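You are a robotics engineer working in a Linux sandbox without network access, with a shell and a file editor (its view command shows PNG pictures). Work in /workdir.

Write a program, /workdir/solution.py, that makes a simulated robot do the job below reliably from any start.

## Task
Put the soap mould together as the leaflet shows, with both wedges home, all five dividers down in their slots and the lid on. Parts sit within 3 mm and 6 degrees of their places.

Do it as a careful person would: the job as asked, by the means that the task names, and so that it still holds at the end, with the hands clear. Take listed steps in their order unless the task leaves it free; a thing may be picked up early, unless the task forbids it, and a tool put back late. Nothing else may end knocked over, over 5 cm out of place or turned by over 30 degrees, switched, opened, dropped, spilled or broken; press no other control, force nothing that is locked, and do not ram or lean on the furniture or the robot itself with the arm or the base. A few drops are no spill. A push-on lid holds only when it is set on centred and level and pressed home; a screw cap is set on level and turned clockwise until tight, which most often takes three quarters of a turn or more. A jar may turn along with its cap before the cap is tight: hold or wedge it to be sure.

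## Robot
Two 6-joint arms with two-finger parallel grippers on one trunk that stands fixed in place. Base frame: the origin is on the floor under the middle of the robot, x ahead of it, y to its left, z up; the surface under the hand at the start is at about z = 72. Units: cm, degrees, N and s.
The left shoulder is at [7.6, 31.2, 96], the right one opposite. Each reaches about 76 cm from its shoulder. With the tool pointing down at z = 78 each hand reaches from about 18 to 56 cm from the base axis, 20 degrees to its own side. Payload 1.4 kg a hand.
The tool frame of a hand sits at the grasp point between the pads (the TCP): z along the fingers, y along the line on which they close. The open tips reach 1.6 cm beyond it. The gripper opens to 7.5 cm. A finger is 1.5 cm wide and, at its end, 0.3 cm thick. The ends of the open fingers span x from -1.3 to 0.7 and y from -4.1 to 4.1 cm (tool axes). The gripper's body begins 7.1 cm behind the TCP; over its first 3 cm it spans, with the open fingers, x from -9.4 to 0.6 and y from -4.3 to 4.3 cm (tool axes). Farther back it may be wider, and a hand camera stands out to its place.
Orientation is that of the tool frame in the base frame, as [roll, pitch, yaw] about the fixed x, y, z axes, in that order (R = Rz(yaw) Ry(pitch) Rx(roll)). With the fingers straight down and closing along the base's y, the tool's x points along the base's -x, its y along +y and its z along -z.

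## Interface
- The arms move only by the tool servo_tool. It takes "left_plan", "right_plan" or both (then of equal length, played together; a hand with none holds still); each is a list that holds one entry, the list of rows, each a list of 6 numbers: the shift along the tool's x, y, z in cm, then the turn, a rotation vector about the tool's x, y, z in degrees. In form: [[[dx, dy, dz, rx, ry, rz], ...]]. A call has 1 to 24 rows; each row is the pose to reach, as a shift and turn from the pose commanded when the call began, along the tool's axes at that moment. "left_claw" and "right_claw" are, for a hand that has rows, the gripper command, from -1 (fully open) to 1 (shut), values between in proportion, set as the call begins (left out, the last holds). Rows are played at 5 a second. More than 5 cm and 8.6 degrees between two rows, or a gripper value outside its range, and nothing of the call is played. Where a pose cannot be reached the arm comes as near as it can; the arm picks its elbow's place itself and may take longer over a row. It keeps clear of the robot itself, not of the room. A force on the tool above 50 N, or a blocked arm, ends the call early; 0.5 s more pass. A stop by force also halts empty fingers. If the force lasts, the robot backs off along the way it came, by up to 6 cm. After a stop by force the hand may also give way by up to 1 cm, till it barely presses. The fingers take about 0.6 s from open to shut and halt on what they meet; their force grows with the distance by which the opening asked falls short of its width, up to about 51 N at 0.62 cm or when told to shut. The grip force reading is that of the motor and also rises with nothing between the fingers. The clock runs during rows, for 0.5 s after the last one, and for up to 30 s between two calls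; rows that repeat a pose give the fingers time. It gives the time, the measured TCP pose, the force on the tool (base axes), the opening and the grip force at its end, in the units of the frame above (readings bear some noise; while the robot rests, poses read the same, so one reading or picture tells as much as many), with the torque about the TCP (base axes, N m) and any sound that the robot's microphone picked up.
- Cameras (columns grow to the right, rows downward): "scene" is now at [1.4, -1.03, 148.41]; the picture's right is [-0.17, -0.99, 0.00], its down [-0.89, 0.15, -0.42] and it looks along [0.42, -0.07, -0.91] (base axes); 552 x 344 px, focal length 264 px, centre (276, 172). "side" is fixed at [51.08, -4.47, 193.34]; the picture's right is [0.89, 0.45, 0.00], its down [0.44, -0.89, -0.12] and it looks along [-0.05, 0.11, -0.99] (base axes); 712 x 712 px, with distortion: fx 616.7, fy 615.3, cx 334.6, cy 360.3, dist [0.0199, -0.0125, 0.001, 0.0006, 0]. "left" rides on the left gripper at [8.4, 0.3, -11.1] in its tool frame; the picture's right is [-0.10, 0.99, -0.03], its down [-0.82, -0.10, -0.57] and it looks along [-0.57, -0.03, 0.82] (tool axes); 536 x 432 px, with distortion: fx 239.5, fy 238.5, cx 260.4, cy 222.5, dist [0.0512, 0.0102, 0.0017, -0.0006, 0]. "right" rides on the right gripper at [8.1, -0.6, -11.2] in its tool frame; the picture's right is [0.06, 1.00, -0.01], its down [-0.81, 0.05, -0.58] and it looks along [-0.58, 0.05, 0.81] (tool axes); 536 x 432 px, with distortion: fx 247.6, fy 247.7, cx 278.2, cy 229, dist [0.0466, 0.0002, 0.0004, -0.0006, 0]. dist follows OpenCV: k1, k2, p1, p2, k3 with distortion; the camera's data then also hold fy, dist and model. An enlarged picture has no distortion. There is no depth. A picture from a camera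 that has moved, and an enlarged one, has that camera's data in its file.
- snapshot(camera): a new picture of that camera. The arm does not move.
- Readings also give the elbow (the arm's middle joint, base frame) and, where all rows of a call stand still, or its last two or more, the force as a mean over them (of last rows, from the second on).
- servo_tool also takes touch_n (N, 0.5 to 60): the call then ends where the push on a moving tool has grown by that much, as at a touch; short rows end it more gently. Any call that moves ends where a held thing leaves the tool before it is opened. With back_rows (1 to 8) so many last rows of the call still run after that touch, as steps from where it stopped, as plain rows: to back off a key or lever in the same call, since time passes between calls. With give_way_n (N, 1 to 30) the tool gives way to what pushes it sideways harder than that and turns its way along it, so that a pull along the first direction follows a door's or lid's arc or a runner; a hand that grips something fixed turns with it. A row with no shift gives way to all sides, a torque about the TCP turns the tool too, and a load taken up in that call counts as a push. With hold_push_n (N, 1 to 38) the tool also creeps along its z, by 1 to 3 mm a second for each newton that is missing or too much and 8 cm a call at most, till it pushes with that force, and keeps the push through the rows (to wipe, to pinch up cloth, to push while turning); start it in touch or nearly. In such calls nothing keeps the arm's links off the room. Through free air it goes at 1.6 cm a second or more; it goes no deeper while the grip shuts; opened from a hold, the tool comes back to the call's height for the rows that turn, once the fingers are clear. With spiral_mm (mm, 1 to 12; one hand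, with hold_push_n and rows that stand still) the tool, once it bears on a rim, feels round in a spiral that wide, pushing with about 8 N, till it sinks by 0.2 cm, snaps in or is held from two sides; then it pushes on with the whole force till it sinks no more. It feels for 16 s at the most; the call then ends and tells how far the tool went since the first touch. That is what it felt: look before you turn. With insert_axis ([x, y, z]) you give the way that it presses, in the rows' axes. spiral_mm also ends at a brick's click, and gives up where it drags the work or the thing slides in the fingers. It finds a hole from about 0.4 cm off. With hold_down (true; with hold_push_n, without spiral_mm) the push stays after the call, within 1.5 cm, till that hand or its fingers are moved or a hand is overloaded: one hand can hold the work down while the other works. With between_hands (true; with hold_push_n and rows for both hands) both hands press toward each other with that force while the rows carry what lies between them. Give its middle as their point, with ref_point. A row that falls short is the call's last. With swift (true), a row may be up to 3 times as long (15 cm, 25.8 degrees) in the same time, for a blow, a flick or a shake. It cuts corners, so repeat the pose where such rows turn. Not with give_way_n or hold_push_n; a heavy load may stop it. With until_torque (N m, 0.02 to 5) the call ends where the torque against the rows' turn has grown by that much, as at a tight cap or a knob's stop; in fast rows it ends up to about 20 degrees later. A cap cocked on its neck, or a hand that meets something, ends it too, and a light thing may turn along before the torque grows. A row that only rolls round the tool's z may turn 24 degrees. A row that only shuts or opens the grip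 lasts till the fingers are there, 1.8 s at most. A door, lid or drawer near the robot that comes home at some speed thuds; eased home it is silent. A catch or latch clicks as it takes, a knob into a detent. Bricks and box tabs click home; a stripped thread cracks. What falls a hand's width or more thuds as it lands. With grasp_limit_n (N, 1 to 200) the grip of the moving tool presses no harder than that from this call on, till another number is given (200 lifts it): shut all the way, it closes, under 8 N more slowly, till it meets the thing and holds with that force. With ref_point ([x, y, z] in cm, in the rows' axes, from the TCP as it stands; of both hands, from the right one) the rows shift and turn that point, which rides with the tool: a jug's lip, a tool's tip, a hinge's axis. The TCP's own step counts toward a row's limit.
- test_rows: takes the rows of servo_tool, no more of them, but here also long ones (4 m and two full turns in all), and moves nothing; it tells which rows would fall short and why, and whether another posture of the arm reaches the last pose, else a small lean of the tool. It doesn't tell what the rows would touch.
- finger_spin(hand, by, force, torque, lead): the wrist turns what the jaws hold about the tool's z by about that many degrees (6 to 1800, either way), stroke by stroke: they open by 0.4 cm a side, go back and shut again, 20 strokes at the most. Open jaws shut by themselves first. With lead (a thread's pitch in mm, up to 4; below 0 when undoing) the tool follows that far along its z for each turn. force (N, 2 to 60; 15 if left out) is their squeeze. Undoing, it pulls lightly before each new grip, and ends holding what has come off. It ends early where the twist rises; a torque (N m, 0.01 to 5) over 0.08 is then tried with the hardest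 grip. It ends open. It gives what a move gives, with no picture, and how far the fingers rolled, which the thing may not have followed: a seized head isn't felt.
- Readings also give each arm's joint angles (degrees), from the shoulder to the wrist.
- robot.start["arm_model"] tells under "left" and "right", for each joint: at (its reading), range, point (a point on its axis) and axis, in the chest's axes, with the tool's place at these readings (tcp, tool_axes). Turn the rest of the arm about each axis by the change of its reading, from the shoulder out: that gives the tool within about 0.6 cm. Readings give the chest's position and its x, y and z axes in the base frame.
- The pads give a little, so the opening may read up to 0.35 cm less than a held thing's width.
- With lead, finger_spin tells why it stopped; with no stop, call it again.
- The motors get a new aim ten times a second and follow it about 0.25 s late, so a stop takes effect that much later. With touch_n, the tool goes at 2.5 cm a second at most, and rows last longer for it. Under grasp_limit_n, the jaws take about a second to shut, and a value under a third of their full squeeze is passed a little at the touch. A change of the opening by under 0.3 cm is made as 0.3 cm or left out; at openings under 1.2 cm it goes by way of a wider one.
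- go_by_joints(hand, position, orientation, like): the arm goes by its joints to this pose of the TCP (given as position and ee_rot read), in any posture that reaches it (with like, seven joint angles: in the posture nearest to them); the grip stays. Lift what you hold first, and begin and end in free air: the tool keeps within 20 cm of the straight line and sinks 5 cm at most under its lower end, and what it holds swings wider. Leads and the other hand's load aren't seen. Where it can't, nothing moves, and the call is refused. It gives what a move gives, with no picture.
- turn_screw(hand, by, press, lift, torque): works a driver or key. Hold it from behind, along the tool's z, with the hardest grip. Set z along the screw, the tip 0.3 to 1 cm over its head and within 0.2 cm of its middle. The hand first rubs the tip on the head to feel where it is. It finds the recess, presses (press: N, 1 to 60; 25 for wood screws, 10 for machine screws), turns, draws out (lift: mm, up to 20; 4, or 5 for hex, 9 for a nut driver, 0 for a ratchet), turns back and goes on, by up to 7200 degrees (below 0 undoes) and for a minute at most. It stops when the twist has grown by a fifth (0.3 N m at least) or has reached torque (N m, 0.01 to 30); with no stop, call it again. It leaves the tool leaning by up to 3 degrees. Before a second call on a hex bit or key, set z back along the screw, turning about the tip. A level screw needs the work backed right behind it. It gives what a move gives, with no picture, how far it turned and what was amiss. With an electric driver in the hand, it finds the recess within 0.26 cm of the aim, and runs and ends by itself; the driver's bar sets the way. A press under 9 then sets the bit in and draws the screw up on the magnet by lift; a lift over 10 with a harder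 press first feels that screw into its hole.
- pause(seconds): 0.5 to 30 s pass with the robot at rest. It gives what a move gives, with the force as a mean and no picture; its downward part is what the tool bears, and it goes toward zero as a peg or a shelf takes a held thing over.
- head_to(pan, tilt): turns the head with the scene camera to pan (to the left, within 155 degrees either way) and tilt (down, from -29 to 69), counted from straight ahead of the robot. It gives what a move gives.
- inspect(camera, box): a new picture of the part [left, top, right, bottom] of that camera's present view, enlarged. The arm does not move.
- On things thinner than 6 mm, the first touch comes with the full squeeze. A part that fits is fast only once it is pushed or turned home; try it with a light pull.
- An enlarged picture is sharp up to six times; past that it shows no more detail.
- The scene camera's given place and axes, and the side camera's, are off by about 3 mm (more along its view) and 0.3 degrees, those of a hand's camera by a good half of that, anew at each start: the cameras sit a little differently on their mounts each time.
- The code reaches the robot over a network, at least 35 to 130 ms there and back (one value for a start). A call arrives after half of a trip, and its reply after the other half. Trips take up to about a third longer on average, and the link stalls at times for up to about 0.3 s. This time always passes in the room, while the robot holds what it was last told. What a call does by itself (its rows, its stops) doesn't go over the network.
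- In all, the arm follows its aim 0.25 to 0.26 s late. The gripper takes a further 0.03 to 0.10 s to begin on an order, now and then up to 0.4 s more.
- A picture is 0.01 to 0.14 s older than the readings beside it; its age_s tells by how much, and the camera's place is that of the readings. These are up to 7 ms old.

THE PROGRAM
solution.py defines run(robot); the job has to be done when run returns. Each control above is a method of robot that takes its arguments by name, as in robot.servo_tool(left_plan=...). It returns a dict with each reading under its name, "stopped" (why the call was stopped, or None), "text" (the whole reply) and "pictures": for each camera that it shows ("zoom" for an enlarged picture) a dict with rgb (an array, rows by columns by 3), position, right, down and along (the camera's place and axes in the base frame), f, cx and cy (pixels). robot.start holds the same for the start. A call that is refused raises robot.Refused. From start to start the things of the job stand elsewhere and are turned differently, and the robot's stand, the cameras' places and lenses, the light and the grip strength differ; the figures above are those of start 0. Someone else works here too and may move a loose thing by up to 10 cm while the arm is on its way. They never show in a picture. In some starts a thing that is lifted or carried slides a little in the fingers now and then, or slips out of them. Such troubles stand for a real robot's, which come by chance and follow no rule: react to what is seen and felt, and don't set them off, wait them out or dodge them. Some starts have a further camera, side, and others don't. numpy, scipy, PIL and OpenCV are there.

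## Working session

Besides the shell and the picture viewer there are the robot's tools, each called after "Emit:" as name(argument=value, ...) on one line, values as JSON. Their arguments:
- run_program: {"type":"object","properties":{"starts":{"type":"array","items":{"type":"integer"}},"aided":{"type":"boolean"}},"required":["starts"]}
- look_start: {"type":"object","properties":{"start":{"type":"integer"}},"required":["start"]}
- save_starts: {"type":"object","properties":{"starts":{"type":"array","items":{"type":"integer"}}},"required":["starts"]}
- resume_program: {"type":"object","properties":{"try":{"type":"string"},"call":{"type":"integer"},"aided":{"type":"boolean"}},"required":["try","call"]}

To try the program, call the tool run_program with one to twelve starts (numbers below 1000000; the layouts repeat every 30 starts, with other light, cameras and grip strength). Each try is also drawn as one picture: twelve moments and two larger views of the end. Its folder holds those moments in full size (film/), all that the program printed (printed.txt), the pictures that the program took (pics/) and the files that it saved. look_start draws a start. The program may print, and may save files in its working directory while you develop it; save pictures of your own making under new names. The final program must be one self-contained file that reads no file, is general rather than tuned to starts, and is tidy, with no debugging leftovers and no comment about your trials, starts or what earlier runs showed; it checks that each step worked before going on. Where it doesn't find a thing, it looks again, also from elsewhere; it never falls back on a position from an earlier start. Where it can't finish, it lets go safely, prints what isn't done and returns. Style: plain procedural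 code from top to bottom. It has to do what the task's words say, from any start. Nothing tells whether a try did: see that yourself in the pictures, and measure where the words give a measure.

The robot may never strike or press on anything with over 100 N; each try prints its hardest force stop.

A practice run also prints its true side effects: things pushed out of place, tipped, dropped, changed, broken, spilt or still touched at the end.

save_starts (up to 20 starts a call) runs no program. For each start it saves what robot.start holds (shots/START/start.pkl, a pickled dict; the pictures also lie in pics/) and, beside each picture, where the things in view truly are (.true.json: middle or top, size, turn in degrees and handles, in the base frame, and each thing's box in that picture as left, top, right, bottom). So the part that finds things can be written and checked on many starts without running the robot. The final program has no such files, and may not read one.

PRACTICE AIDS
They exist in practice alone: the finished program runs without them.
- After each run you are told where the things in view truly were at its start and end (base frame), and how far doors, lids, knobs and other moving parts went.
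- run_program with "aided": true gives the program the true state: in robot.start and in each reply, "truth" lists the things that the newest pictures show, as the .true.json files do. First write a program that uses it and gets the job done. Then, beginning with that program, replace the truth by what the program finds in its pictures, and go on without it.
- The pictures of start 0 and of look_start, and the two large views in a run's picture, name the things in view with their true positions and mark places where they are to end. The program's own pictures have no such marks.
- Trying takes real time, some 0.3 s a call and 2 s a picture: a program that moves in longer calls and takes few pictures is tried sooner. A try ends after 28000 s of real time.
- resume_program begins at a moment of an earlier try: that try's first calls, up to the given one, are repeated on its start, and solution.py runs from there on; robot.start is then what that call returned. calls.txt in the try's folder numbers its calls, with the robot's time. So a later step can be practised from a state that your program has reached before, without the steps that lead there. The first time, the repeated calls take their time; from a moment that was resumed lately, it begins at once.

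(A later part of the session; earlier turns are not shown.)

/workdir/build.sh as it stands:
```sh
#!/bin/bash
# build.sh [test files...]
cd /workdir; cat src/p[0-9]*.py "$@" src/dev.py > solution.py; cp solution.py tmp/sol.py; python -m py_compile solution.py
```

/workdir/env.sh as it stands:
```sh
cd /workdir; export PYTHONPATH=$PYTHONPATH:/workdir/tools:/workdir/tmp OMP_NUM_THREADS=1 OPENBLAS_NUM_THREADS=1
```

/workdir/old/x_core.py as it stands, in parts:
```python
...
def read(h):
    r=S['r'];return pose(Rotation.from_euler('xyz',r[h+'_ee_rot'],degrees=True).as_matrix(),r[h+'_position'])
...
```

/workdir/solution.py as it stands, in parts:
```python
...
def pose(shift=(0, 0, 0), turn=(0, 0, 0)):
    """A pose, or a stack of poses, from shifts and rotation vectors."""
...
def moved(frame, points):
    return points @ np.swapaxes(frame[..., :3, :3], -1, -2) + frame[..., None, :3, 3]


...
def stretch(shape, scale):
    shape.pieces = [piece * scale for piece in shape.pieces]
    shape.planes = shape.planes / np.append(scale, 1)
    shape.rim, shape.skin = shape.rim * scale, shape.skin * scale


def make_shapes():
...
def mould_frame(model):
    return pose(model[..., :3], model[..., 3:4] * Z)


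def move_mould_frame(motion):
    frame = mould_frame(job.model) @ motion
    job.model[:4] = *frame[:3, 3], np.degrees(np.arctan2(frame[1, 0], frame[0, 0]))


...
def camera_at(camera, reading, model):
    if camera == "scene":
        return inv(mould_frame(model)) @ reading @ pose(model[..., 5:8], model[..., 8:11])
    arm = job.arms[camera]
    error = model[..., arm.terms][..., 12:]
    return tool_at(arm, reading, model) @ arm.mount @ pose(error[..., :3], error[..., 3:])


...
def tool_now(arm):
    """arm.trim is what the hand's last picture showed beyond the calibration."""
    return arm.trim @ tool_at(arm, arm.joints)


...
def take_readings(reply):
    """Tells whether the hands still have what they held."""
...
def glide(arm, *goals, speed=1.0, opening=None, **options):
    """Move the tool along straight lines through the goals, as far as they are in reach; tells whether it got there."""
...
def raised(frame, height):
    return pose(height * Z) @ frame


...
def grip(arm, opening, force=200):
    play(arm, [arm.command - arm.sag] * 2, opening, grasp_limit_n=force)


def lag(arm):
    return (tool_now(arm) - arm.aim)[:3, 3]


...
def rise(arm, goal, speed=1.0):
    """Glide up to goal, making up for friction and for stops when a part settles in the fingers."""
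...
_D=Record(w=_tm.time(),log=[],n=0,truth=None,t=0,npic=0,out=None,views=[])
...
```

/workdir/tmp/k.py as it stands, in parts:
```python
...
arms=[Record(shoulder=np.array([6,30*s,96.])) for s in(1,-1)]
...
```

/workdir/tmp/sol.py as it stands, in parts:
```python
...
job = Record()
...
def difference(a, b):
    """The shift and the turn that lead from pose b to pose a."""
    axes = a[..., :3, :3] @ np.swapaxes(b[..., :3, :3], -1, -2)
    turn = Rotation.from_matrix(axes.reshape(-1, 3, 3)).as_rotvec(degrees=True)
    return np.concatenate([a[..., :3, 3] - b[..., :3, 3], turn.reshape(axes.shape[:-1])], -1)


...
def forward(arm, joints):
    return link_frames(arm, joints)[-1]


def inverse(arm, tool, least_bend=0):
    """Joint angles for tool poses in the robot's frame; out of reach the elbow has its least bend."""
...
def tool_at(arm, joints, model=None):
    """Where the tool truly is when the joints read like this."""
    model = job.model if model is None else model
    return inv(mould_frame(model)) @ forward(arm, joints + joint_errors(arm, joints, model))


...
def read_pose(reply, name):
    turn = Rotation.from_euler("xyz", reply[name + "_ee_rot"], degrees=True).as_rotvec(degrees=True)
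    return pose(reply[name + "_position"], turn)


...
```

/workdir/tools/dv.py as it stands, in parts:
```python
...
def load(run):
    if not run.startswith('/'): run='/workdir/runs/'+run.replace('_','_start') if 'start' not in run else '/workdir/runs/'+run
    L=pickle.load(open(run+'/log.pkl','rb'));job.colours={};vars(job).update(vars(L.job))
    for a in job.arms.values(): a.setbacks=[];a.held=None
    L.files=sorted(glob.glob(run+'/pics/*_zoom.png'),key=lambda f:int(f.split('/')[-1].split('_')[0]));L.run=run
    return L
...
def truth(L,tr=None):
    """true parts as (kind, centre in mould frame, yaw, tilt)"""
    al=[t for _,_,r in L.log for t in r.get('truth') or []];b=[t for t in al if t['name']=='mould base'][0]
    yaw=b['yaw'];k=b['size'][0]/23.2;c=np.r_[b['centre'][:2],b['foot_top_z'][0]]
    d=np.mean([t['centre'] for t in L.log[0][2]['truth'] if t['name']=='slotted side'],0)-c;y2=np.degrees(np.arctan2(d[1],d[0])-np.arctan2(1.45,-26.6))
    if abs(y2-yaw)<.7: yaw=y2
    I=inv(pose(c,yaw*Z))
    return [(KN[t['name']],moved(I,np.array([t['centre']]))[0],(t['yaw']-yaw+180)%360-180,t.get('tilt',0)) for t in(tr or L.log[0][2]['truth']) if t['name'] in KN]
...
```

```bash
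. /workdir/env.sh; cat > tools/sidetruth.py <<'E'
"""sidetruth.py run from to: true pose of the far side in each reply"""
from dv import *
L=load(sys.argv[1])
for n in range(int(sys.argv[2]),int(sys.argv[3])+1):
    name,kw,rep=L.log[n]
    if name!='servo_tool': continue
    h='left' if 'left_plan' in kw else 'right';a=job.arms[h];q=inverse(a,read_pose(rep,h));t=tool_at(a,q)
    s=[(p,round(y,1),tl) for k,p,y,tl in truth(L,rep.get('truth')) if k=='side' and p[0]<-12] if rep.get('truth') else None
    print(n,t[:3,3],q.round(1),rep[h+'_opening'],rep[h+'_grasp_force'],s)
E
python tools/sidetruth.py 027_186 128 136; python tools/sidetruth.py 027_156 153 162; grep -n "PICK side\|picked" runs/027_start87/dbg.txt | head -8; grep "PICK side\|picked" runs/027_start161/dbg.txt | head -6
```

```text
128 [-18.43   4.33   5.67] [ 28.6  69.1  28.2  22.9   0.7 -57.8] 4.86 0.2 [(array([-25.77,   4.24,   3.3 ]), np.float64(179.9), 0)]
129 [-18.44   4.37   4.85] [ 28.6  69.6  29.2  21.2   0.7 -57.9] 4.86 0.0 [(array([-25.77,   4.24,   3.3 ]), np.float64(179.9), 0)]
130 [-18.72   3.63   4.21] [ 29.   69.6  29.7  21.7   1.6 -57.4] 2.59 2.6 [(array([-25.94,   3.69,   3.3 ]), np.float64(179.9), 14)]
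131 [-18.75   3.59   4.35] [ 28.9  70.   28.5  23.    1.9 -57. ] 2.48 3.2 [(array([-25.94,   3.69,   3.3 ]), np.float64(179.9), 14)]
132 [-18.49   3.29   5.2 ] [ 28.9  69.5  26.6  26.7   2.2 -56.9] 2.16 5.6 [(array([-25.94,   3.69,   3.3 ]), np.float64(179.9), 14)]
133 [-18.75   3.97   7.55] [ 28.9  69.1  23.4  28.6   1.1 -57.7] 1.15 0.1 [(array([-25.96,   4.61,   3.3 ]), np.float64(179.9), 9)]
134 [-18.86   4.11   8.58] [ 28.8  68.   23.6  28.4   1.6 -58. ] 0.0 36.1 [(array([-25.96,   4.61,   3.3 ]), np.float64(179.9), 10)]
135 [-18.99   4.33   9.19] [ 28.8  67.6  23.7  27.8   1.4 -58.1] 4.93 0.0 [(array([-25.96,   4.2 ,   3.3 ]), np.float64(179.9), 0)]
136 [-18.33   4.27  11.23] [ 28.7  66.9  20.   33.2   0.4 -58.5] 4.93 0.1 [(array([-25.96,   4.2 ,   3.3 ]), np.float64(179.9), 0)]
153 [-21.87  20.3    6.35] [ 28.5  68.6  27.9  22.8   1.  -58. ] 4.86 0.1 [(array([-25.77,   4.24,   3.3 ]), np.float64(179.9), 0)]
154 [-21.84  20.32   5.23] [ 28.5  69.3  29.1  21.    0.9 -57.9] 4.86 0.0 [(array([-25.77,   4.24,   3.3 ]), np.float64(179.9), 0)]
155 [-22.04  19.89   4.8 ] [ 28.7  69.6  29.1  21.3   1.3 -57.7] 3.06 2.0 [(array([-25.91,   4.41,   3.3 ]), np.float64(179.9), 2)]
156 [-21.95  19.54   5.35] [ 28.7  68.8  28.8  23.2   2.1 -57.7] 2.49 6.0 [(array([-25.96,   4.2 ,   3.3 ]), np.float64(179.9), 7)]
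157 [-21.88  19.09   5.47] [ 28.8  68.7  28.   25.3   2.7 -57.3] 2.1 4.3 [(array([-26.01,   3.98,   3.3 ]), np.float64(179.9), 14)]
158 [-21.81  18.96   6.55] [ 28.8  68.4  25.8  28.5   2.7 -57.4] 1.92 2.5 [(array([-25.89,   3.9 ,   3.8 ]), np.float64(179.9), 15)]
159 [-21.9   19.05   8.33] [ 28.9  67.6  23.6  30.8   2.3 -57.4] 1.59 6.2 [(array([-25.67,   4.27,   4.2 ]), np.float64(-178.1), 12)]
160 [-21.81  18.65   8.4 ] [ 29.   67.2  23.6  32.1   2.8 -57.2] 1.41 50.7 [(array([-25.72,   4.05,   4.2 ]), np.float64(-179.1), 15)]
161 [-21.69  18.66   8.28] [ 28.9  66.9  24.4  31.6   2.7 -57.2] 1.38 50.5 [(array([-25.7 ,   3.95,   4.2 ]), np.float64(-179.1), 15)]
60:[37 p19 t60 c55 w172] PICK side left [-25.82  -1.45   3.19] w 1.31 slack 1.4 cost 27.62 lean 24.0 -42.0 to [0.   4.43 4.74]
74:[65 p29 t126 c57 w244]  picked True 1.25
97:[92 p41 t171 c64 w323] PICK side left [-25.83   4.23   3.21] w 1.31 slack 1.4 cost 49.01 lean 30.0 0 to [ -9.   -17.     3.18]
113:[116 p50 t203 c68 w379]  picked True 1.25
128:[133 p57 t231 c71 w426] PICK side left [ -2.22 -16.79   3.32] w 1.31 slack 1.4 cost 7.54 lean 0.0 0.0 to [ 0.   -4.41  4.74]
137:[150 p63 t255 c72 w450]  picked True 1.25
180:[201 p89 t313 c79 w528]  picked True 0.99
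204:[232 p102 t347 c83 w572]  picked True 1.02
[36 p19 t59 c62 w179] PICK side left [-25.72  -1.41   3.06] w 1.3 slack 1.22 cost 25.64 lean 12.0 0 to [ -9.   -17.     3.07]
[61 p30 t118 c64 w236]  picked True 1.27
[79 p38 t142 c67 w269] PICK side right [ -8.95 -16.85   3.16] w 1.3 slack 1.4 cost 7.76 lean 0.0 -24.0 to [0.   4.41 4.58]
[95 p44 t161 c68 w292]  picked True 1.27
[131 p62 t210 c73 w375] PICK side left [-25.73   4.23   3.  ] w 1.3 slack 0.99 cost 30.51 lean 24.0 0 to [ -9.   -17.     3.07]
[149 p67 t236 c74 w406]  picked True 1.27
```

```bash
. /workdir/env.sh; grep -n -A14 "tool, part.touched\|part.touched = " bak/src_017b/p9b* | grep -v "^--" | sed -n 1,40p | cut -c1-170 | tail -22
cat > tools/mkres.py <<'E'
"""mkres.py run npic testfile: a solution.py that takes up the job's state as it was at that picture"""
from dv import *
import base64,subprocess
L=load(sys.argv[1]);v=[v for v in L.views if v.npic==int(sys.argv[2])][0]
J=L.job;J.grasps={}
# put the mould frame back to where that view had it
M=camera_at(v.camera,v.reading,job.model)@inv(v.pose)
if norm(M[:3,3])>1.5: move_mould_frame(M);J.model=job.model
J.fixes=[]
J.parts=[Record(kind=k,pose=p,quality=.8,place=None,misses=0,touched=False) for k,p in v.parts];J.places=[]
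for k in('shapes','fingers','palm','links'): delattr(J,k)
for a in J.arms.values(): a.trim=np.eye(4)
J.arms[v.camera].trim=v.pose@inv(camera_at(v.camera,v.reading,job.model));J.hand=v.camera
open('tmp/state.py','w').write('''
import base64,pickle
def resume(robot):
    vars(job).update(vars(pickle.loads(base64.b64decode(%r))));job.robot=robot
    sc=job.scale;make_shapes();job.scale=sc
    for s in job.shapes.values(): stretch(s,sc)
    take_readings(robot.start)
    for a in job.arms.values(): a.command=a.joints;a.sag=0*a.sag;a.aim=tool_now(a);a.in_step=True
    return job.arms[job.hand]
learn_from=lambda *a:0
'''%base64.b64encode(pickle.dumps(J)))
subprocess.run(['./build.sh','tmp/state.py',sys.argv[3]])
E
cat > src/t_lean.py <<'E'


def show(arm, tag):
    r = _D.log[-1][2]
    I = inv(mould_frame(job.model))
    s = [(moved(I, np.array([t['centre']]))[0], t.get('tilt', 0)) for t in r.get('truth') or [] if t['name'] == 'slotted side']
    e = [t['centre'] for t in r.get('truth') or [] if t['name'] == 'end board'][:1]
    print(tag, tool_now(arm)[:3, 3], 'cmd', (arm.trim @ tool_at(arm, arm.command))[1:3, 3], arm.opening, r[arm.name + '_grasp_force'], arm.force.round(0), *[x for p in s if p[0][0] < -12 for x in p], *e)


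def run(robot):
    arm = resume(robot)
    show(arm, 'start')
    tool, sag = arm.aim, arm.sag
    grip(arm, 0, 8)
    show(arm, 'grip')
    for _ in range(6):
        arm.sag = arm.sag + 0.8 * (arm.command - arm.sag - arm.joints)
        glide(arm, raised(tool, 1.1), speed=0.5)
        show(arm, 'up')
        if lag(arm)[2] > -0.25:
            break
    arm.sag = sag
    glide(arm, pose((0, -1.5, 1.5)) @ tool, speed=0.5, opening=0, grasp_limit_n=200)
    show(arm, 'firm')
    rise(arm, pose((0, -1.5, 4)) @ tool)
    show(arm, 'lift')
E
python tools/mkres.py 027_186 56 src/t_lean.py; wc -c solution.py
```

```text
117172 solution.py
```

Emit:
resume_program(try="027_start186", call=129, aided=true)

```text
start 186: the program ran to its end; ended at 225 s after 9 calls; force stops 0; side effects: loaf side0 is still touched; picture: runs/028_start186/film.png
truly, at the start (base frame, cm): slotted side middle [68.4, 6.0, 80.9], turned 76.0 degrees; slotted side middle [62.9, 7.4, 80.9], turned 76.0 degrees; end board middle [54.8, 15.6, 80.3], turned 76.0 degrees; end board middle [52.7, 7.9, 80.3], turned 62.0 degrees; divider middle [41.5, -29.0, 80.3], turned 78.0 degrees; divider middle [41.7, -34.0, 80.3], turned 67.0 degrees; divider middle [42.1, -38.1, 80.3], turned 63.0 degrees; divider middle [38.1, -40.8, 80.3], turned 89.0 degrees; divider middle [36.2, -48.5, 80.3], turned 84.0 degrees; wedge middle [49.0, -5.7, 78.3], turned -110.0 degrees; wedge middle [55.4, -2.5, 78.8], turned -142.0 degrees; mould lid middle [53.6, -49.1, 79.7], turned -139.0 degrees; mould board middle [52.7, -16.7, 78.6], turned -104.0 degrees; mould base middle [58.1, -18.0, 80.0], turned -104.0 degrees
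truly, at the end (base frame, cm): slotted side middle [67.1, 6.3, 81.2], turned 77.0 degrees; slotted side middle [62.0, -19.0, 82.4], turned -103.0 degrees; end board middle [54.2, 15.6, 80.3], turned 77.0 degrees; end board middle [52.2, 7.9, 80.3], turned 62.0 degrees; divider middle [41.2, -29.1, 80.3], turned 78.0 degrees; divider middle [41.5, -34.2, 80.3], turned 67.0 degrees; divider middle [41.8, -38.2, 80.3], turned 63.0 degrees; divider middle [37.9, -41.0, 80.3], turned 90.0 degrees; divider middle [36.1, -48.7, 80.3], turned 84.0 degrees; wedge middle [48.6, -5.8, 78.3], turned -109.0 degrees; wedge middle [54.9, -2.5, 78.8], turned -134.0 degrees; mould lid middle [53.4, -49.2, 79.7], turned -138.0 degrees; mould base middle [57.7, -18.0, 80.0], turned -103.0 degrees; mould board middle [52.3, -16.7, 78.6], turned -103.0 degrees; cedar block middle [86.6, -15.0, 77.5], turned 32.0 degrees; mould leaflet middle [88.7, 12.3, 89.7], turned -103.0 degrees
truly, parts that move: brown carton back bottom flap turns from 90 (shut) to 0 (open) degrees: 0 at the start, 0 to 0 on the way, 0 at the end
start [-18.6    4.34   4.95] cmd [4.34 4.95] 4.86 0.1 [ 2. -0.  0.] [-25.71   4.36   3.21] 0 [54.8, 15.6, 80.3]
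grip [-18.69   3.65   4.08] cmd [4.34 4.95] 2.56 7.0 [-0. -1.  2.] [-25.78   3.83   3.21] 14 [54.8, 15.6, 80.3]
up [-18.61   3.59   4.42] cmd [4.87 6.76] 2.45 9.3 [-1. -1.  0.] [-25.78   3.83   3.21] 14 [54.8, 15.6, 80.3]
up [-18.56   3.6    4.55] cmd [5.43 8.1 ] 2.45 8.5 [-2. -1. -2.] [-25.78   3.83   3.21] 14 [54.8, 15.6, 80.3]
up [-18.53   3.6    4.94] cmd [5.96 9.34] 2.41 6.2 [-3. -1. -2.] [-25.88   3.8    3.31] 14 [54.8, 15.6, 80.3]
up [-18.51   3.58   5.08] cmd [ 6.49 10.29] 2.41 6.5 [-3. -2. -3.] [-25.88   3.8    3.41] 14 [54.8, 15.6, 80.3]
up [-18.52   3.59   5.81] cmd [ 7.02 11.14] 2.38 6.2 [ 0. -3. -2.] [-25.88   3.8    3.71] 14 [54.8, 15.6, 80.3]
firm [-18.76   2.89   5.09] cmd [2.84 6.45] 1.98 48.8 [-3.  6.  0.] [-25.73   3.63   3.41] 17 [54.8, 15.6, 80.3]
lift [-18.32   1.97   6.25] cmd [ 2.84 11.45] 1.58 52.2 [-5.  6. -5.] [-25.69   3.03   3.51] 18 [54.2, 15.6, 80.3]
```

```bash
. /workdir/env.sh; python - <<'E'
s=open('src/t_lean.py').read()
s=s[:s.index('def run(')]+'''def run(robot):
    arm = resume(robot)
    show(arm, 'start')
    tool, sag = arm.aim, arm.sag
    grip(arm, 0, 8)
    show(arm, 'grip')
    height = tool_now(arm)[2, 3] + 1.1
    glide(arm, pose((0, 2.5, 1.5)) @ tool, opening=arm.opening + 0.35, speed=0.7, grasp_limit_n=200)
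    show(arm, 'push')
    for _ in range(7):
        short = height - tool_now(arm)[2, 3]
        if short < 0.2:
            break
        glide(arm, raised(arm.aim, short + 0.1), speed=0.5)
        show(arm, 'up')
    grip(arm, 0)
    show(arm, 'firm')
    rise(arm, pose((0, -1, 4)) @ tool)
    show(arm, 'lift')
'''
open('src/t_lean.py','w').write(s)
E
./build.sh tmp/state.py src/t_lean.py
```

```text
(no output)
```

Emit:
resume_program(try="027_start186", call=129, aided=true)

```text
start 186: the program ran to its end; ended at 222 s after 7 calls; force stops 0; side effects: loaf side0 is still touched; picture: runs/029_start186/film.png
truly, at the start (base frame, cm): slotted side middle [68.4, 6.0, 80.9], turned 76.0 degrees; slotted side middle [62.9, 7.4, 80.9], turned 76.0 degrees; end board middle [54.8, 15.6, 80.3], turned 76.0 degrees; end board middle [52.7, 7.9, 80.3], turned 62.0 degrees; divider middle [41.5, -29.0, 80.3], turned 78.0 degrees; divider middle [41.7, -34.0, 80.3], turned 67.0 degrees; divider middle [42.1, -38.1, 80.3], turned 63.0 degrees; divider middle [38.1, -40.8, 80.3], turned 89.0 degrees; divider middle [36.2, -48.5, 80.3], turned 84.0 degrees; wedge middle [49.0, -5.7, 78.3], turned -110.0 degrees; wedge middle [55.4, -2.5, 78.8], turned -142.0 degrees; mould lid middle [53.6, -49.1, 79.7], turned -139.0 degrees; mould board middle [52.7, -16.7, 78.6], turned -104.0 degrees; mould base middle [58.1, -18.0, 80.0], turned -104.0 degrees
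truly, at the end (base frame, cm): slotted side middle [66.1, 6.6, 81.0], turned 77.0 degrees; slotted side middle [61.3, -18.9, 82.4], turned -103.0 degrees; end board middle [53.0, 15.5, 80.3], turned 77.0 degrees; end board middle [51.1, 7.8, 80.3], turned 63.0 degrees; divider middle [40.6, -29.4, 80.3], turned 79.0 degrees; divider middle [40.9, -34.4, 80.3], turned 68.0 degrees; divider middle [41.4, -38.5, 80.3], turned 64.0 degrees; divider middle [37.4, -41.3, 80.3], turned 90.0 degrees; divider middle [35.8, -49.0, 80.3], turned 85.0 degrees; wedge middle [47.6, -6.0, 78.3], turned -108.0 degrees; wedge middle [53.9, -2.6, 78.8], turned -132.0 degrees; mould lid middle [53.1, -49.3, 79.7], turned -137.0 degrees; mould base middle [57.0, -18.0, 80.0], turned -103.0 degrees; mould board middle [51.5, -16.8, 78.6], turned -103.0 degrees; mould leaflet middle [88.7, 12.3, 89.7], turned -103.0 degrees; cedar block middle [86.6, -15.0, 77.5], turned 32.0 degrees
start [-18.6    4.34   4.95] cmd [4.34 4.95] 4.86 0.1 [ 2. -0.  0.] [-25.71   4.36   3.21] 0 [54.8, 15.6, 80.3]
grip [-18.69   3.65   4.08] cmd [4.34 4.95] 2.56 7.0 [-0. -1.  2.] [-25.78   3.83   3.21] 14 [54.8, 15.6, 80.3]
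push [-18.79   4.27   4.4 ] cmd [6.46 6.38] 2.95 2.4 [-2.  0.  1.] [-25.88   4.21   3.31] 6 [54.8, 15.6, 80.3]
up [-18.73   4.22   4.34] cmd [4.22 4.34] 2.92 1.7 [-1. -1. -0.] [-25.88   4.21   3.21] 6 [54.8, 15.6, 80.3]
up [-18.93   4.06   4.99] cmd [4.19 5.28] 2.88 0.1 [-1. -0. -0.] [-25.93   4.41   3.21] 2 [54.8, 15.6, 80.3]
firm [-19.03   3.29   4.85] cmd [4.19 5.28] 1.8 51.5 [-2.  3.  2.] [-25.98   3.78   3.21] 14 [54.8, 15.6, 80.3]
lift [-18.7    1.4    5.77] cmd [ 3.34 11.45] 1.66 51.9 [-4.  4. -5.] [-25.74   1.98   3.31] 15 [53.0, 15.5, 80.3]
```

```bash
. /workdir/env.sh; cat > tmp/k.py <<'E'
from dv import *
D=[];T=[]
for run in ('027_186','027_87','027_161'):
    L=load(run);cmd={h:read_pose(L.log[0][2],h) for h in job.arms}
    for name,kw,rep in L.log[1:]:
        if name=='go_by_joints': cmd[kw['hand']]=pose(kw['position'],Rotation.from_euler('xyz',kw['orientation'],degrees=True).as_rotvec(degrees=True))
        if name!='servo_tool': continue
        h='left' if 'left_plan' in kw else 'right';a=job.arms[h];r=kw[h+'_plan'][0][-1]
        if rep['stopped'] or 'out of reach' in rep['text']: cmd[h]=None
        if cmd[h] is None: continue
        cmd[h]=cmd[h]@pose(r[:3],r[3:]);q=inverse(a,read_pose(rep,h));dq=inverse(a,cmd[h])-q
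        J=difference(forward(a,q+1e-3*np.eye(6)),forward(a,q))/1e-3
        tau=-(J[:,:3]*.573@rep[h+'_wrist_force']+J[:,3:]@rep[h+'_wrist_torque'])
        D.append(dq);T.append(np.r_[tau,q[2]])
D=np.array(D);T=np.array(T)
for j in range(6):
    big=np.abs(D[:,j]-np.median(D[:,j]))>np.percentile(np.abs(D[:,j]-np.median(D[:,j])),97)
    print(j,'dq',np.percentile(D[:,j],[1,10,50,90,99]),'K Nm/rad',np.polyfit(D[:,j],T[:,j],1)[0]*57.3,np.polyfit(D[big,j],T[big,j],1)[0]*57.3,np.corrcoef(D[:,j],T[:,j])[0,1])
E
python tmp/k.py
```

```text
0 dq [-0.52 -0.22  0.    0.18  0.46] K Nm/rad 41.70686093515175 64.36268117406338 0.40636562992930153
1 dq [-1.42 -0.63  0.11  0.64  1.34] K Nm/rad 28.122599894213334 32.74408092732742 0.4596441350419836
2 dq [-2.09 -0.78  0.05  0.71  1.96] K Nm/rad 12.399492836055336 5.9298043875508215 0.2715813806133906
3 dq [-2.53 -1.07 -0.22  0.52  1.6 ] K Nm/rad 5.264507284624208 11.89783801642773 0.1722528595024094
4 dq [-1.18 -0.4  -0.05  0.38  1.05] K Nm/rad 6.13516830769062 8.974542838463764 0.3543307155304731
5 dq [-0.98 -0.3   0.01  0.28  0.76] K Nm/rad 4.59843184561993 7.618958337999793 0.32937417289445226
```

```bash
. /workdir/env.sh; python - <<'E'
s=open('src/t_lean.py').read()
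s=s[:s.index('def run(')]+'''STIFFNESS = np.array([140, 140, 140, 17.5, 17.5, 17.5])


def lead(arm, force):
    levers = np.degrees(tool_at(arm, arm.joints + np.eye(6)) - tool_at(arm, arm.joints))[:, :3, 3]
    return levers @ force / STIFFNESS


def run(robot):
    arm = resume(robot)
    show(arm, 'start')
    tool, sag = arm.aim, arm.sag
    grip(arm, 0, 8)
    show(arm, 'grip')
    arm.sag = sag + lead(arm, 5 * Y)
    print(arm.sag)
    grip(arm, arm.opening + 0.35)
    show(arm, 'push')
    height = tool_now(arm)[2, 3] + 1.1
    for _ in range(7):
        short = height - tool_now(arm)[2, 3]
        if short < 0.2:
            break
        arm.sag = arm.sag + lead(arm, (short + 0.2) * Z)
        glide(arm, arm.aim)
        show(arm, 'up')
    grip(arm, 0)
    show(arm, 'firm')
    arm.sag = sag
    rise(arm, pose((0, -1, 4)) @ tool)
    show(arm, 'lift')
'''
open('src/t_lean.py','w').write(s)
E
./build.sh tmp/state.py src/t_lean.py
```

```text
(no output)
```

Emit:
resume_program(try="027_start186", call=129, aided=true)

```text
start 186: the program ran to its end; ended at 225 s after 10 calls; force stops 0; side effects: none; picture: runs/030_start186/film.png
truly, at the start (base frame, cm): slotted side middle [68.4, 6.0, 80.9], turned 76.0 degrees; slotted side middle [62.9, 7.4, 80.9], turned 76.0 degrees; end board middle [54.8, 15.6, 80.3], turned 76.0 degrees; end board middle [52.7, 7.9, 80.3], turned 62.0 degrees; divider middle [41.5, -29.0, 80.3], turned 78.0 degrees; divider middle [41.7, -34.0, 80.3], turned 67.0 degrees; divider middle [42.1, -38.1, 80.3], turned 63.0 degrees; divider middle [38.1, -40.8, 80.3], turned 89.0 degrees; divider middle [36.2, -48.5, 80.3], turned 84.0 degrees; wedge middle [49.0, -5.7, 78.3], turned -110.0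 degrees; wedge middle [55.4, -2.5, 78.8], turned -142.0 degrees; mould lid middle [53.6, -49.1, 79.7], turned -139.0 degrees; mould board middle [52.7, -16.7, 78.6], turned -104.0 degrees; mould base middle [58.1, -18.0, 80.0], turned -104.0 degrees
truly, at the end (base frame, cm): slotted side middle [68.7, 6.1, 80.9], turned 76.0 degrees; slotted side middle [62.5, -19.0, 82.4], turned -104.0 degrees; end board middle [55.0, 15.6, 80.3], turned 76.0 degrees; end board middle [52.9, 7.9, 80.3], turned 62.0 degrees; divider middle [41.6, -29.0, 80.3], turned 78.0 degrees; divider middle [42.3, -32.7, 79.6], turned 76.0 degrees; divider middle [42.1, -38.0, 80.3], turned 63.0 degrees; divider middle [38.1, -40.8, 80.3], turned 89.0 degrees; divider middle [36.3, -48.5, 80.3], turned 84.0 degrees; wedge middle [49.2, -5.7, 78.3], turned -110.0 degrees; wedge middle [55.5, -2.5, 78.8], turned -144.0 degrees; mould lid middle [53.6, -49.1, 79.7], turned -139.0 degrees; mould base middle [58.2, -18.0, 80.0], turned -104.0 degrees; mould board middle [52.8, -16.7, 78.6], turned -104.0 degrees; mould leaflet middle [88.7, 12.3, 89.7], turned -103.0 degrees; cedar block middle [86.6, -15.0, 77.5], turned 32.0 degrees
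start [-18.6    4.34   4.95] cmd [4.34 4.95] 4.86 0.1 [ 2. -0.  0.] [-25.71   4.36   3.21] 0 [54.8, 15.6, 80.3]
grip [-18.69   3.65   4.08] cmd [4.34 4.95] 2.56 7.0 [-0. -1.  2.] [-25.78   3.83   3.21] 14 [54.8, 15.6, 80.3]
[-1.54 -0.39 -0.62 -4.04 -2.82 -1.05]
push [-18.78   3.82   4.2 ] cmd [4.34 4.95] 2.95 0.1 [ 1. -1.  0.] [-25.81   3.92   3.21] 10 [54.8, 15.6, 80.3]
up [-18.63   4.12   4.41] cmd [7.6  8.49] 3.02 4.1 [-0. -5.  0.] [-25.83   4.02   3.31] 8 [54.8, 15.6, 80.3]
up [-18.63   4.14   4.47] cmd [7.96 9.63] 3.02 4.5 [ 1. -6. -1.] [-25.85   4.12   3.31] 8 [54.8, 15.6, 80.3]
up [-18.65   4.2    4.67] cmd [ 8.29 10.72] 3.02 4.2 [-2. -2. -2.] [-25.85   4.12   3.31] 8 [54.8, 15.6, 80.3]
up [-18.65   4.22   4.65] cmd [ 8.54 11.61] 3.02 5.7 [ 0. -4. -1.] [-25.85   4.12   3.31] 7 [54.8, 15.6, 80.3]
up [-18.91   4.4    5.62] cmd [ 8.79 12.53] 3.02 5.9 [ 0. -5. -2.] [-25.85   4.53   3.31] 1 [54.8, 15.6, 80.3]
firm [-19.1    3.62   5.57] cmd [ 8.79 12.53] 1.98 49.2 [-1. -6.  2.] [-25.93   4.     3.21] 14 [55.0, 15.6, 80.3]
lift [-19.03   2.96  10.28] cmd [ 2.96 10.28] 0.0 39.7 [ 1. -1.  0.] [-25.88   4.63   3.21] 0 [55.0, 15.6, 80.3]
```

```bash
. /workdir/env.sh; python - <<'E'
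s=open('src/t_lean.py').read()
s=s[:s.index('def run(')]+'''def run(robot):
    arm = resume(robot)
    glide(arm, raised(arm.aim, 3.5), raised(arm.aim, 1.5))
    show(arm, 'start')
    tool, sag = arm.aim, arm.sag
    arm.sag = sag + lead(arm, 2 * Y)
    glide(arm, tool, opening=0, grasp_limit_n=8)
    grip(arm, 0, 8)
    show(arm, 'grip')
    arm.sag = sag + lead(arm, 4 * Y + 2 * Z)
    glide(arm, tool, opening=arm.opening + 0.35, grasp_limit_n=200)
    show(arm, 'push')
    height = tool_now(arm)[2, 3] + 1.1
    for _ in range(7):
        short = height - tool_now(arm)[2, 3]
        if short < 0.2:
            break
        arm.sag = arm.sag + lead(arm, (short + 0.2) * Z)
        glide(arm, arm.aim)
        show(arm, 'up')
    grip(arm, 0)
    show(arm, 'firm')
    arm.sag = sag
    rise(arm, pose((0, -1, 4)) @ tool)
    show(arm, 'lift')
'''
open('src/t_lean.py','w').write(s)
E
./build.sh tmp/state.py src/t_lean.py
```

```text
(no output)
```

Emit:
resume_program(try="027_start186", call=129, aided=true)

```text
start 186: the program ran to its end; ended at 224 s after 8 calls; force stops 0; side effects: none; picture: runs/031_start186/film.png
truly, at the start (base frame, cm): slotted side middle [68.4, 6.0, 80.9], turned 76.0 degrees; slotted side middle [62.9, 7.4, 80.9], turned 76.0 degrees; end board middle [54.8, 15.6, 80.3], turned 76.0 degrees; end board middle [52.7, 7.9, 80.3], turned 62.0 degrees; divider middle [41.5, -29.0, 80.3], turned 78.0 degrees; divider middle [41.7, -34.0, 80.3], turned 67.0 degrees; divider middle [42.1, -38.1, 80.3], turned 63.0 degrees; divider middle [38.1, -40.8, 80.3], turned 89.0 degrees; divider middle [36.2, -48.5, 80.3], turned 84.0 degrees; wedge middle [49.0, -5.7, 78.3], turned -110.0 degrees; wedge middle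 [55.4, -2.5, 78.8], turned -142.0 degrees; mould lid middle [53.6, -49.1, 79.7], turned -139.0 degrees; mould board middle [52.7, -16.7, 78.6], turned -104.0 degrees; mould base middle [58.1, -18.0, 80.0], turned -104.0 degrees
truly, at the end (base frame, cm): slotted side middle [68.9, 5.9, 80.9], turned 76.0 degrees; slotted side middle [62.4, -19.0, 82.4], turned -104.0 degrees; end board middle [54.8, 15.6, 80.3], turned 76.0 degrees; end board middle [52.8, 7.9, 80.3], turned 62.0 degrees; divider middle [41.5, -29.0, 80.3], turned 78.0 degrees; divider middle [41.7, -34.0, 80.3], turned 67.0 degrees; divider middle [42.1, -38.1, 80.3], turned 63.0 degrees; divider middle [38.1, -40.8, 80.3], turned 89.0 degrees; divider middle [36.2, -48.5, 80.3], turned 84.0 degrees; wedge middle [49.0, -5.7, 78.3], turned -110.0 degrees; wedge middle [55.4, -2.5, 78.8], turned -144.0 degrees; mould lid middle [53.6, -49.1, 79.7], turned -139.0 degrees; mould base middle [58.2, -18.0, 80.0], turned -104.0 degrees; mould board middle [52.7, -16.7, 78.6], turned -104.0 degrees; mould leaflet middle [88.7, 12.3, 89.7], turned -103.0 degrees; cedar block middle [86.6, -15.0, 77.5], turned 32.0 degrees
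start [-18.62   4.4    6.2 ] cmd [4.34 6.45] 4.86 0.1 [-0.  0. -0.] [-25.71   4.36   3.21] 0 [54.8, 15.6, 80.3]
grip [-18.74   5.49   7.95] cmd [5.49 7.95] 0.0 0.1 [1. 1. 1.] [-25.73   4.87   3.21] 13 [54.8, 15.6, 80.3]
push [-18.26   7.11   9.52] cmd [ 7.22 10.13] 0.4 0.0 [-1.  1.  0.] [-25.73   4.87   3.21] 13 [54.8, 15.6, 80.3]
up [-18.55   7.57  10.88] cmd [ 7.68 11.58] 0.4 0.1 [-1.  1. -0.] [-25.73   4.87   3.21] 13 [54.8, 15.6, 80.3]
firm [-18.57   7.56  11.01] cmd [ 7.68 11.58] 0.0 40.2 [-2.  2.  0.] [-25.73   4.87   3.21] 13 [54.8, 15.6, 80.3]
lift [-18.44   3.42  10.39] cmd [ 3.34 11.17] 0.0 39.6 [1. 0. 0.] [-25.73   4.87   3.21] 13 [54.8, 15.6, 80.3]
```

```bash
. /workdir/env.sh; python - <<'E'
s=open('src/t_lean.py').read()
s=s.replace('''    arm.sag = sag + lead(arm, 2 * Y)
    glide(arm, tool, opening=0, grasp_limit_n=8)
''','')
open('src/t_lean.py','w').write(s)
E
./build.sh tmp/state.py src/t_lean.py
```

```text
(no output)
```

Emit:
resume_program(try="027_start186", call=129, aided=true)

```text
start 186: the program ran to its end; ended at 222 s after 6 calls; force stops 0; side effects: none; picture: runs/032_start186/film.png
truly, at the start (base frame, cm): slotted side middle [68.4, 6.0, 80.9], turned 76.0 degrees; slotted side middle [62.9, 7.4, 80.9], turned 76.0 degrees; end board middle [54.8, 15.6, 80.3], turned 76.0 degrees; end board middle [52.7, 7.9, 80.3], turned 62.0 degrees; divider middle [41.5, -29.0, 80.3], turned 78.0 degrees; divider middle [41.7, -34.0, 80.3], turned 67.0 degrees; divider middle [42.1, -38.1, 80.3], turned 63.0 degrees; divider middle [38.1, -40.8, 80.3], turned 89.0 degrees; divider middle [36.2, -48.5, 80.3], turned 84.0 degrees; wedge middle [49.0, -5.7, 78.3], turned -110.0 degrees; wedge middle [55.4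, -2.5, 78.8], turned -142.0 degrees; mould lid middle [53.6, -49.1, 79.7], turned -139.0 degrees; mould board middle [52.7, -16.7, 78.6], turned -104.0 degrees; mould base middle [58.1, -18.0, 80.0], turned -104.0 degrees
truly, at the end (base frame, cm): slotted side middle [68.9, 6.1, 80.9], turned 76.0 degrees; slotted side middle [62.4, -19.0, 82.4], turned -104.0 degrees; end board middle [54.8, 15.6, 80.3], turned 76.0 degrees; end board middle [52.7, 7.9, 80.3], turned 62.0 degrees; divider middle [41.5, -29.0, 80.3], turned 78.0 degrees; divider middle [41.7, -34.0, 80.3], turned 67.0 degrees; divider middle [42.1, -38.1, 80.3], turned 63.0 degrees; divider middle [38.1, -40.8, 80.3], turned 89.0 degrees; divider middle [36.2, -48.5, 80.3], turned 84.0 degrees; wedge middle [49.0, -5.7, 78.3], turned -110.0 degrees; wedge middle [55.4, -2.5, 78.8], turned -144.0 degrees; mould lid middle [53.6, -49.1, 79.7], turned -139.0 degrees; mould base middle [58.1, -18.0, 80.0], turned -104.0 degrees; mould board middle [52.7, -16.7, 78.6], turned -104.0 degrees; mould leaflet middle [88.7, 12.3, 89.7], turned -103.0 degrees; cedar block middle [86.6, -15.0, 77.5], turned 32.0 degrees
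start [-18.62   4.4    6.2 ] cmd [4.34 6.45] 4.86 0.1 [-0.  0. -0.] [-25.71   4.36   3.21] 0 [54.8, 15.6, 80.3]
grip [-19.46   4.54   7.99] cmd [4.54 7.99] 0.0 4.2 [ 1. -1.  1.] [-25.93   4.82   3.21] 13 [54.8, 15.6, 80.3]
push [-18.25   7.01   9.67] cmd [ 7.24 10.12] 0.4 0.1 [ 2. -2. -0.] [-25.93   4.82   3.21] 13 [54.8, 15.6, 80.3]
up [-18.6    7.46  10.78] cmd [ 7.7  11.57] 0.4 0.0 [-2.  1. -1.] [-25.93   4.82   3.21] 13 [54.8, 15.6, 80.3]
firm [-18.45   7.56  10.77] cmd [ 7.7  11.57] 0.0 40.3 [ 0. -1. -1.] [-25.93   4.82   3.21] 13 [54.8, 15.6, 80.3]
lift [-18.54   3.5   10.03] cmd [ 3.34 10.45] 0.0 40.7 [-2.  2.  0.] [-25.93   4.82   3.21] 13 [54.8, 15.6, 80.3]
```

```bash
. /workdir/env.sh; sed -i 's/s=\[(p,round(y,1),tl) for k,p,y,tl in truth(L,rep.get(.truth.)) if k==.side. and p\[0\]<-12\] if rep.get(.truth.) else None/s=[x for k,p,y,tl in truth(L,rep.get("truth")) if k=="side" and p[0]<-12 and (p[1]>1)==(sys.argv[4]=="f") for x in (p,tl)] if rep.get("truth") else []/; s/print(n,t\[:3,3\],q.round(1),\(.*\),s)/print(n,t[:3,3],round(q[2]),\1,*s)/' tools/sidetruth.py; python tools/sidetruth.py 027_87 50 64 n; python tools/sidetruth.py 027_87 101 115 f;  python tools/sidetruth.py 027_161 138 148 f; grep "PICK side\|picked" runs/021_start103/dbg.txt runs/022_start108/dbg.txt -h -m6 | cut -c1-130
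```

```text
51 [-20.12   1.48   6.21] 32 4.19 0.1 [-25.59  -1.4    3.2 ] 0
52 [-20.08   1.52   5.12] 32 4.19 0.0 [-25.59  -1.4    3.2 ] 0
53 [-20.2    1.35   4.81] 33 2.37 3.9 [-25.59  -1.3    3.2 ] 1
54 [-20.3    0.51   4.76] 32 1.57 4.6 [-25.59  -1.9    3.3 ] 14
55 [-20.36   0.28   5.69] 30 1.47 2.5 [-25.69  -2.     3.7 ] 16
56 [-20.47   0.25   6.53] 29 1.47 2.3 [-25.79  -2.     4.1 ] 17
57 [-20.44   0.1    7.88] 26 1.5 3.8 [-25.69  -2.     4.9 ] 18
58 [-20.47  -0.3    7.68] 27 1.25 54.4 [-25.69  -2.3    4.9 ] 21
59 [-20.48  -0.33   7.23] 29 1.25 54.5 [-25.69  -2.4    4.5 ] 21
60 [-20.5   -0.34   7.99] 28 1.25 54.0 [-25.69  -2.3    5.2 ] 21
63 [-20.24   0.65   9.64] 25 1.25 54.7 [-25.3  -1.1   6.8] 23
64 [-19.99   0.94  10.62] 23 1.25 54.4 [-25.2  -0.7   7.7] 24
102 [-25.78   7.35   5.39] 32 4.77 0.0 [-25.62   4.2    3.2 ] 0
103 [-25.74   7.3    4.45] 33 4.77 0.1 [-25.62   4.2    3.2 ] 0
104 [-25.78   6.65   3.58] 33 2.11 5.0 [-25.62   3.7    3.3 ] 14
105 [-25.84   6.56   3.92] 31 2.02 5.4 [-25.62   3.7    3.3 ] 14
106 [-25.86   6.34   4.59] 31 1.89 5.1 [-25.62   3.7    3.3 ] 14
107 [-25.86   5.95   5.85] 29 1.63 5.9 [-25.62   3.7    3.3 ] 14
108 [-25.76   5.9    5.83] 29 1.54 59.1 [-25.62   3.7    3.3 ] 14
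109 [-25.81   5.9    5.88] 29 1.54 59.0 [-25.61   3.6    3.3 ] 14
110 [-26.07   5.11   6.1 ] 26 1.44 59.1 [-25.91   2.89   3.3 ] 15
113 [-26.37   5.11  11.8 ] 23 1.25 59.3 [-26.11   3.39   9.  ] 24
114 [-26.23   5.95  16.26] 11 1.25 58.7 [-26.12   4.59  13.2 ] 27
138 [-27.34   4.34   9.33] 13 3.75 0.2 [-25.66   4.21   3.  ] 0
140 [-27.37   4.14   5.15] 26 3.75 0.0 [-25.66   4.21   3.  ] 0
141 [-27.27   4.19   4.46] 27 3.75 0.0 [-25.66   4.21   3.  ] 0
142 [-27.39   3.37   3.97] 27 1.71 2.7 [-25.72   3.7    3.1 ] 14
143 [-27.15   3.27   3.98] 27 1.61 5.8 [-25.72   3.7    3.1 ] 15
144 [-27.35   3.24   4.72] 25 1.46 19.2 [-25.62   3.61   3.6 ] 17
145 [-27.45   3.48   6.56] 22 1.3 6.1 [-25.84   3.99   5.4 ] 22
146 [-27.37   3.49   6.61] 22 1.27 57.5 [-25.85   4.09   5.4 ] 22
147 [-27.41   3.49   6.61] 22 1.27 58.2 [-25.85   4.09   5.4 ] 22
148 [-27.4    3.59   8.21] 18 1.27 58.1 [-25.85   4.09   7.  ] 23
[36 p19 t59 c42 w123] PICK side left [-27.14  -1.5    3.26] w 1.37 slack 1.4 cost 16.71 lean 12.0 -42.0 to [0.   4.66 4.82]
[56 p26 t116 c44 w169]  picked True 1.32
[80 p36 t154 c46 w238] PICK side left [-27.15   4.47   3.24] w 1.37 slack 1.4 cost 29.49 lean 18.0 0 to [ -3.   -17.     3.23]
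[86 p39 t163 c47 w320]  picked False 3.87
[89 p42 t163 c48 w323] PICK side left [-27.13   4.42   3.25] w 1.37 slack 1.4 cost 39.66 lean 24.0 0 to [ -9.   -17.     3.23]
[108 p48 t188 c49 w356]  picked True 1.32
[37 p19 t54 c38 w114] PICK side left [-27.28  -1.5    3.16] w 1.38 slack 1.4 cost 19.56 lean 18.0 -36.0 to [0.   4.68 4.7 ]
[58 p25 t110 c39 w169]  picked True 1.33
[93 p41 t150 c42 w230] PICK side left [-27.28   4.48   3.13] w 1.38 slack 1.4 cost 34.45 lean 30.0 0 to [ -3.   -17.     3.15]
[119 p50 t179 c43 w271]  picked True 1.33
[135 p56 t200 c45 w302] PICK side right [ -3.03 -16.93   3.32] w 1.38 slack 1.4 cost 1.41 lean 0.0 0.0 to [ 0.   -4.66  4.7 ]
[151 p63 t218 c46 w326]  picked True 1.33
```

```bash
. /workdir/env.sh; cp -r src bak/src_027; sed -n '/^def locate/,$p' src/p5_vision.py; cat tools/ed.py; for r in runs/02[1-47]_*; do grep -v "  locate" $r/dbg.txt | awk -v r=$r '/track .* False/{ if(prev~/insert False/) print r, $1, $0} {prev=$0}' | cut -c1-90; done
```

```text
def locate(view, target, shift, turn, left_out=None, jump_cost=0):
    """Correct the view's pose on the scenery; tells whether that worked."""
    loose = [body(left_out)] if left_out else []
    expected, best = view.pose, None
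    for attempt in range(12 if shift > 1 else 3):
        view.pose = twist(min(attempt, 1) * np.repeat([shift, turn], 3) * job.rng.normal(size=6), target) @ expected
        fit = align([view], scenery(left_out), loose, target, shift, turn)
        fit.pose = inv(fit.motion) @ view.pose
        jump = norm(moved(fit.pose @ inv(expected), target) - target)
        fit.trust = fit.share - 12 / (1 + fit.count) - jump_cost * jump
        if best is None or fit.trust > best.trust:
            best = fit
        if best.trust > 0.62:
            break
    view.share, view.count, view.doubt = best.share, best.count, best.doubt
    view.pose = best.pose if best.trust > 0.4 else expected
    return best.trust > 0.4


def follow_board(motion):
    """The board can slide on the table; motion is how the resting head seems to have moved."""
    step = difference(motion, np.eye(4)) * [1, 1, 0, 0, 0, 1]
    if norm(step[:2]) > 0.25 or abs(step[5]) > 0.5:
        for fix in job.fixes:
            fix.pose = twist(step, 0 * Z) @ fix.pose
        move_mould_frame(inv(twist(step, 0 * Z)))
        for arm in job.arms.values():
            arm.trim = np.eye(4)


def learn_from(view, target):
    """Calibrate with a located view, and keep what calibration doesn't explain as the camera's trim."""
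    depth = norm(target - view.pose[:3, 3])
    repeats = [fix for fix in job.fixes if fix.camera == view.camera and np.abs(fix.reading - view.reading).max() < 3]
    if repeats and view.camera == "scene" and view.share > 0.6:
        follow_board(view.pose @ inv(repeats[0].pose))
    if not repeats and view.doubt[3:].max() < 0.2:
        job.fixes.append(Record(camera=view.camera, reading=view.reading, pose=view.pose, depth=depth))
        calibrate()
    trim = view.pose @ inv(camera_at(view.camera, view.reading, job.model))
    if view.camera == "scene":
        job.head_trim = trim
    else:
        job.arms[view.camera].trim = trim


import re
def sub(f,a,b,n=1):
    f='/workdir/src/'+[x for x in __import__('os').listdir('/workdir/src') if x.startswith(f)][0]
    s=open(f).read();assert s.count(a)>=1,(f,a);assert n==0 or s.count(a)==n,(f,a,s.count(a));open(f,'w').write(s.replace(a,b))
def fn(f,text,name=None):
    """replace top-level functions by name (first def in text decides the place)"""
    f='/workdir/src/'+[x for x in __import__('os').listdir('/workdir/src') if x.startswith(f)][0]
    name=name or re.search(r'^def (\w+)',text,re.M).group(1);s=open(f).read()
    m=re.search(r'^def %s\(.*?\n\n\n(?=\S|\Z)'%name,s,re.M|re.S);assert m,name
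    open(f,'w').write(s[:m.start()]+text.strip('\n')+'\n\n\n'+s[m.end():])
def rm(f,name):
    f='/workdir/src/'+[x for x in __import__('os').listdir('/workdir/src') if x.startswith(f)][0]
    s=open(f).read();m=re.search(r'^def %s\(.*?\n\n\n(?=\S|\Z)'%name,s,re.M|re.S);assert m,name
    open(f,'w').write(s[:m.start()]+s[m.end():])
runs/021_start23 [827 [827 p404 t976 c136 w1457]  track lid False 0.86 [ 0.  0. -0. -0. -0
runs/022_start28 [628 [628 p294 t762 c111 w1205]  track lid False 0.88 [ 0.  0.  0.  0.  0
runs/022_start28 [638 [638 p300 t776 c119 w1254]  track lid False 0.88 [ 0.  0.  0.  0.  0
runs/022_start28 [648 [648 p306 t790 c127 w1303]  track lid False 0.88 [ 0.  0.  0. -0. -0
runs/022_start28 [658 [658 p312 t804 c134 w1348]  track lid False 0.88 [ 0.  0.  0.  0. -0
runs/022_start28 [668 [668 p318 t818 c142 w1397]  track lid False 0.88 [0. 0. 0. 0. 0. 0.]
runs/022_start28 [678 [678 p324 t834 c148 w1437]  track lid False 0.88 [ 0.  0.  0. -0. -0
runs/022_start28 [688 [688 p330 t846 c154 w1470]  track lid False 0.88 [ 0.  0.  0. -0.  0
runs/022_start28 [698 [698 p336 t858 c159 w1501]  track lid False 0.88 [-0.  0.  0.  0.  0
runs/027_start156 [173 [173 p74 t282 c88 w523]  track side False 0.79 [ 0.  0.  0. -0. -0.
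runs/027_start156 [186 [186 p83 t304 c103 w590]  track side False 0.79 [ 0. -0.  0. -0.  0
```

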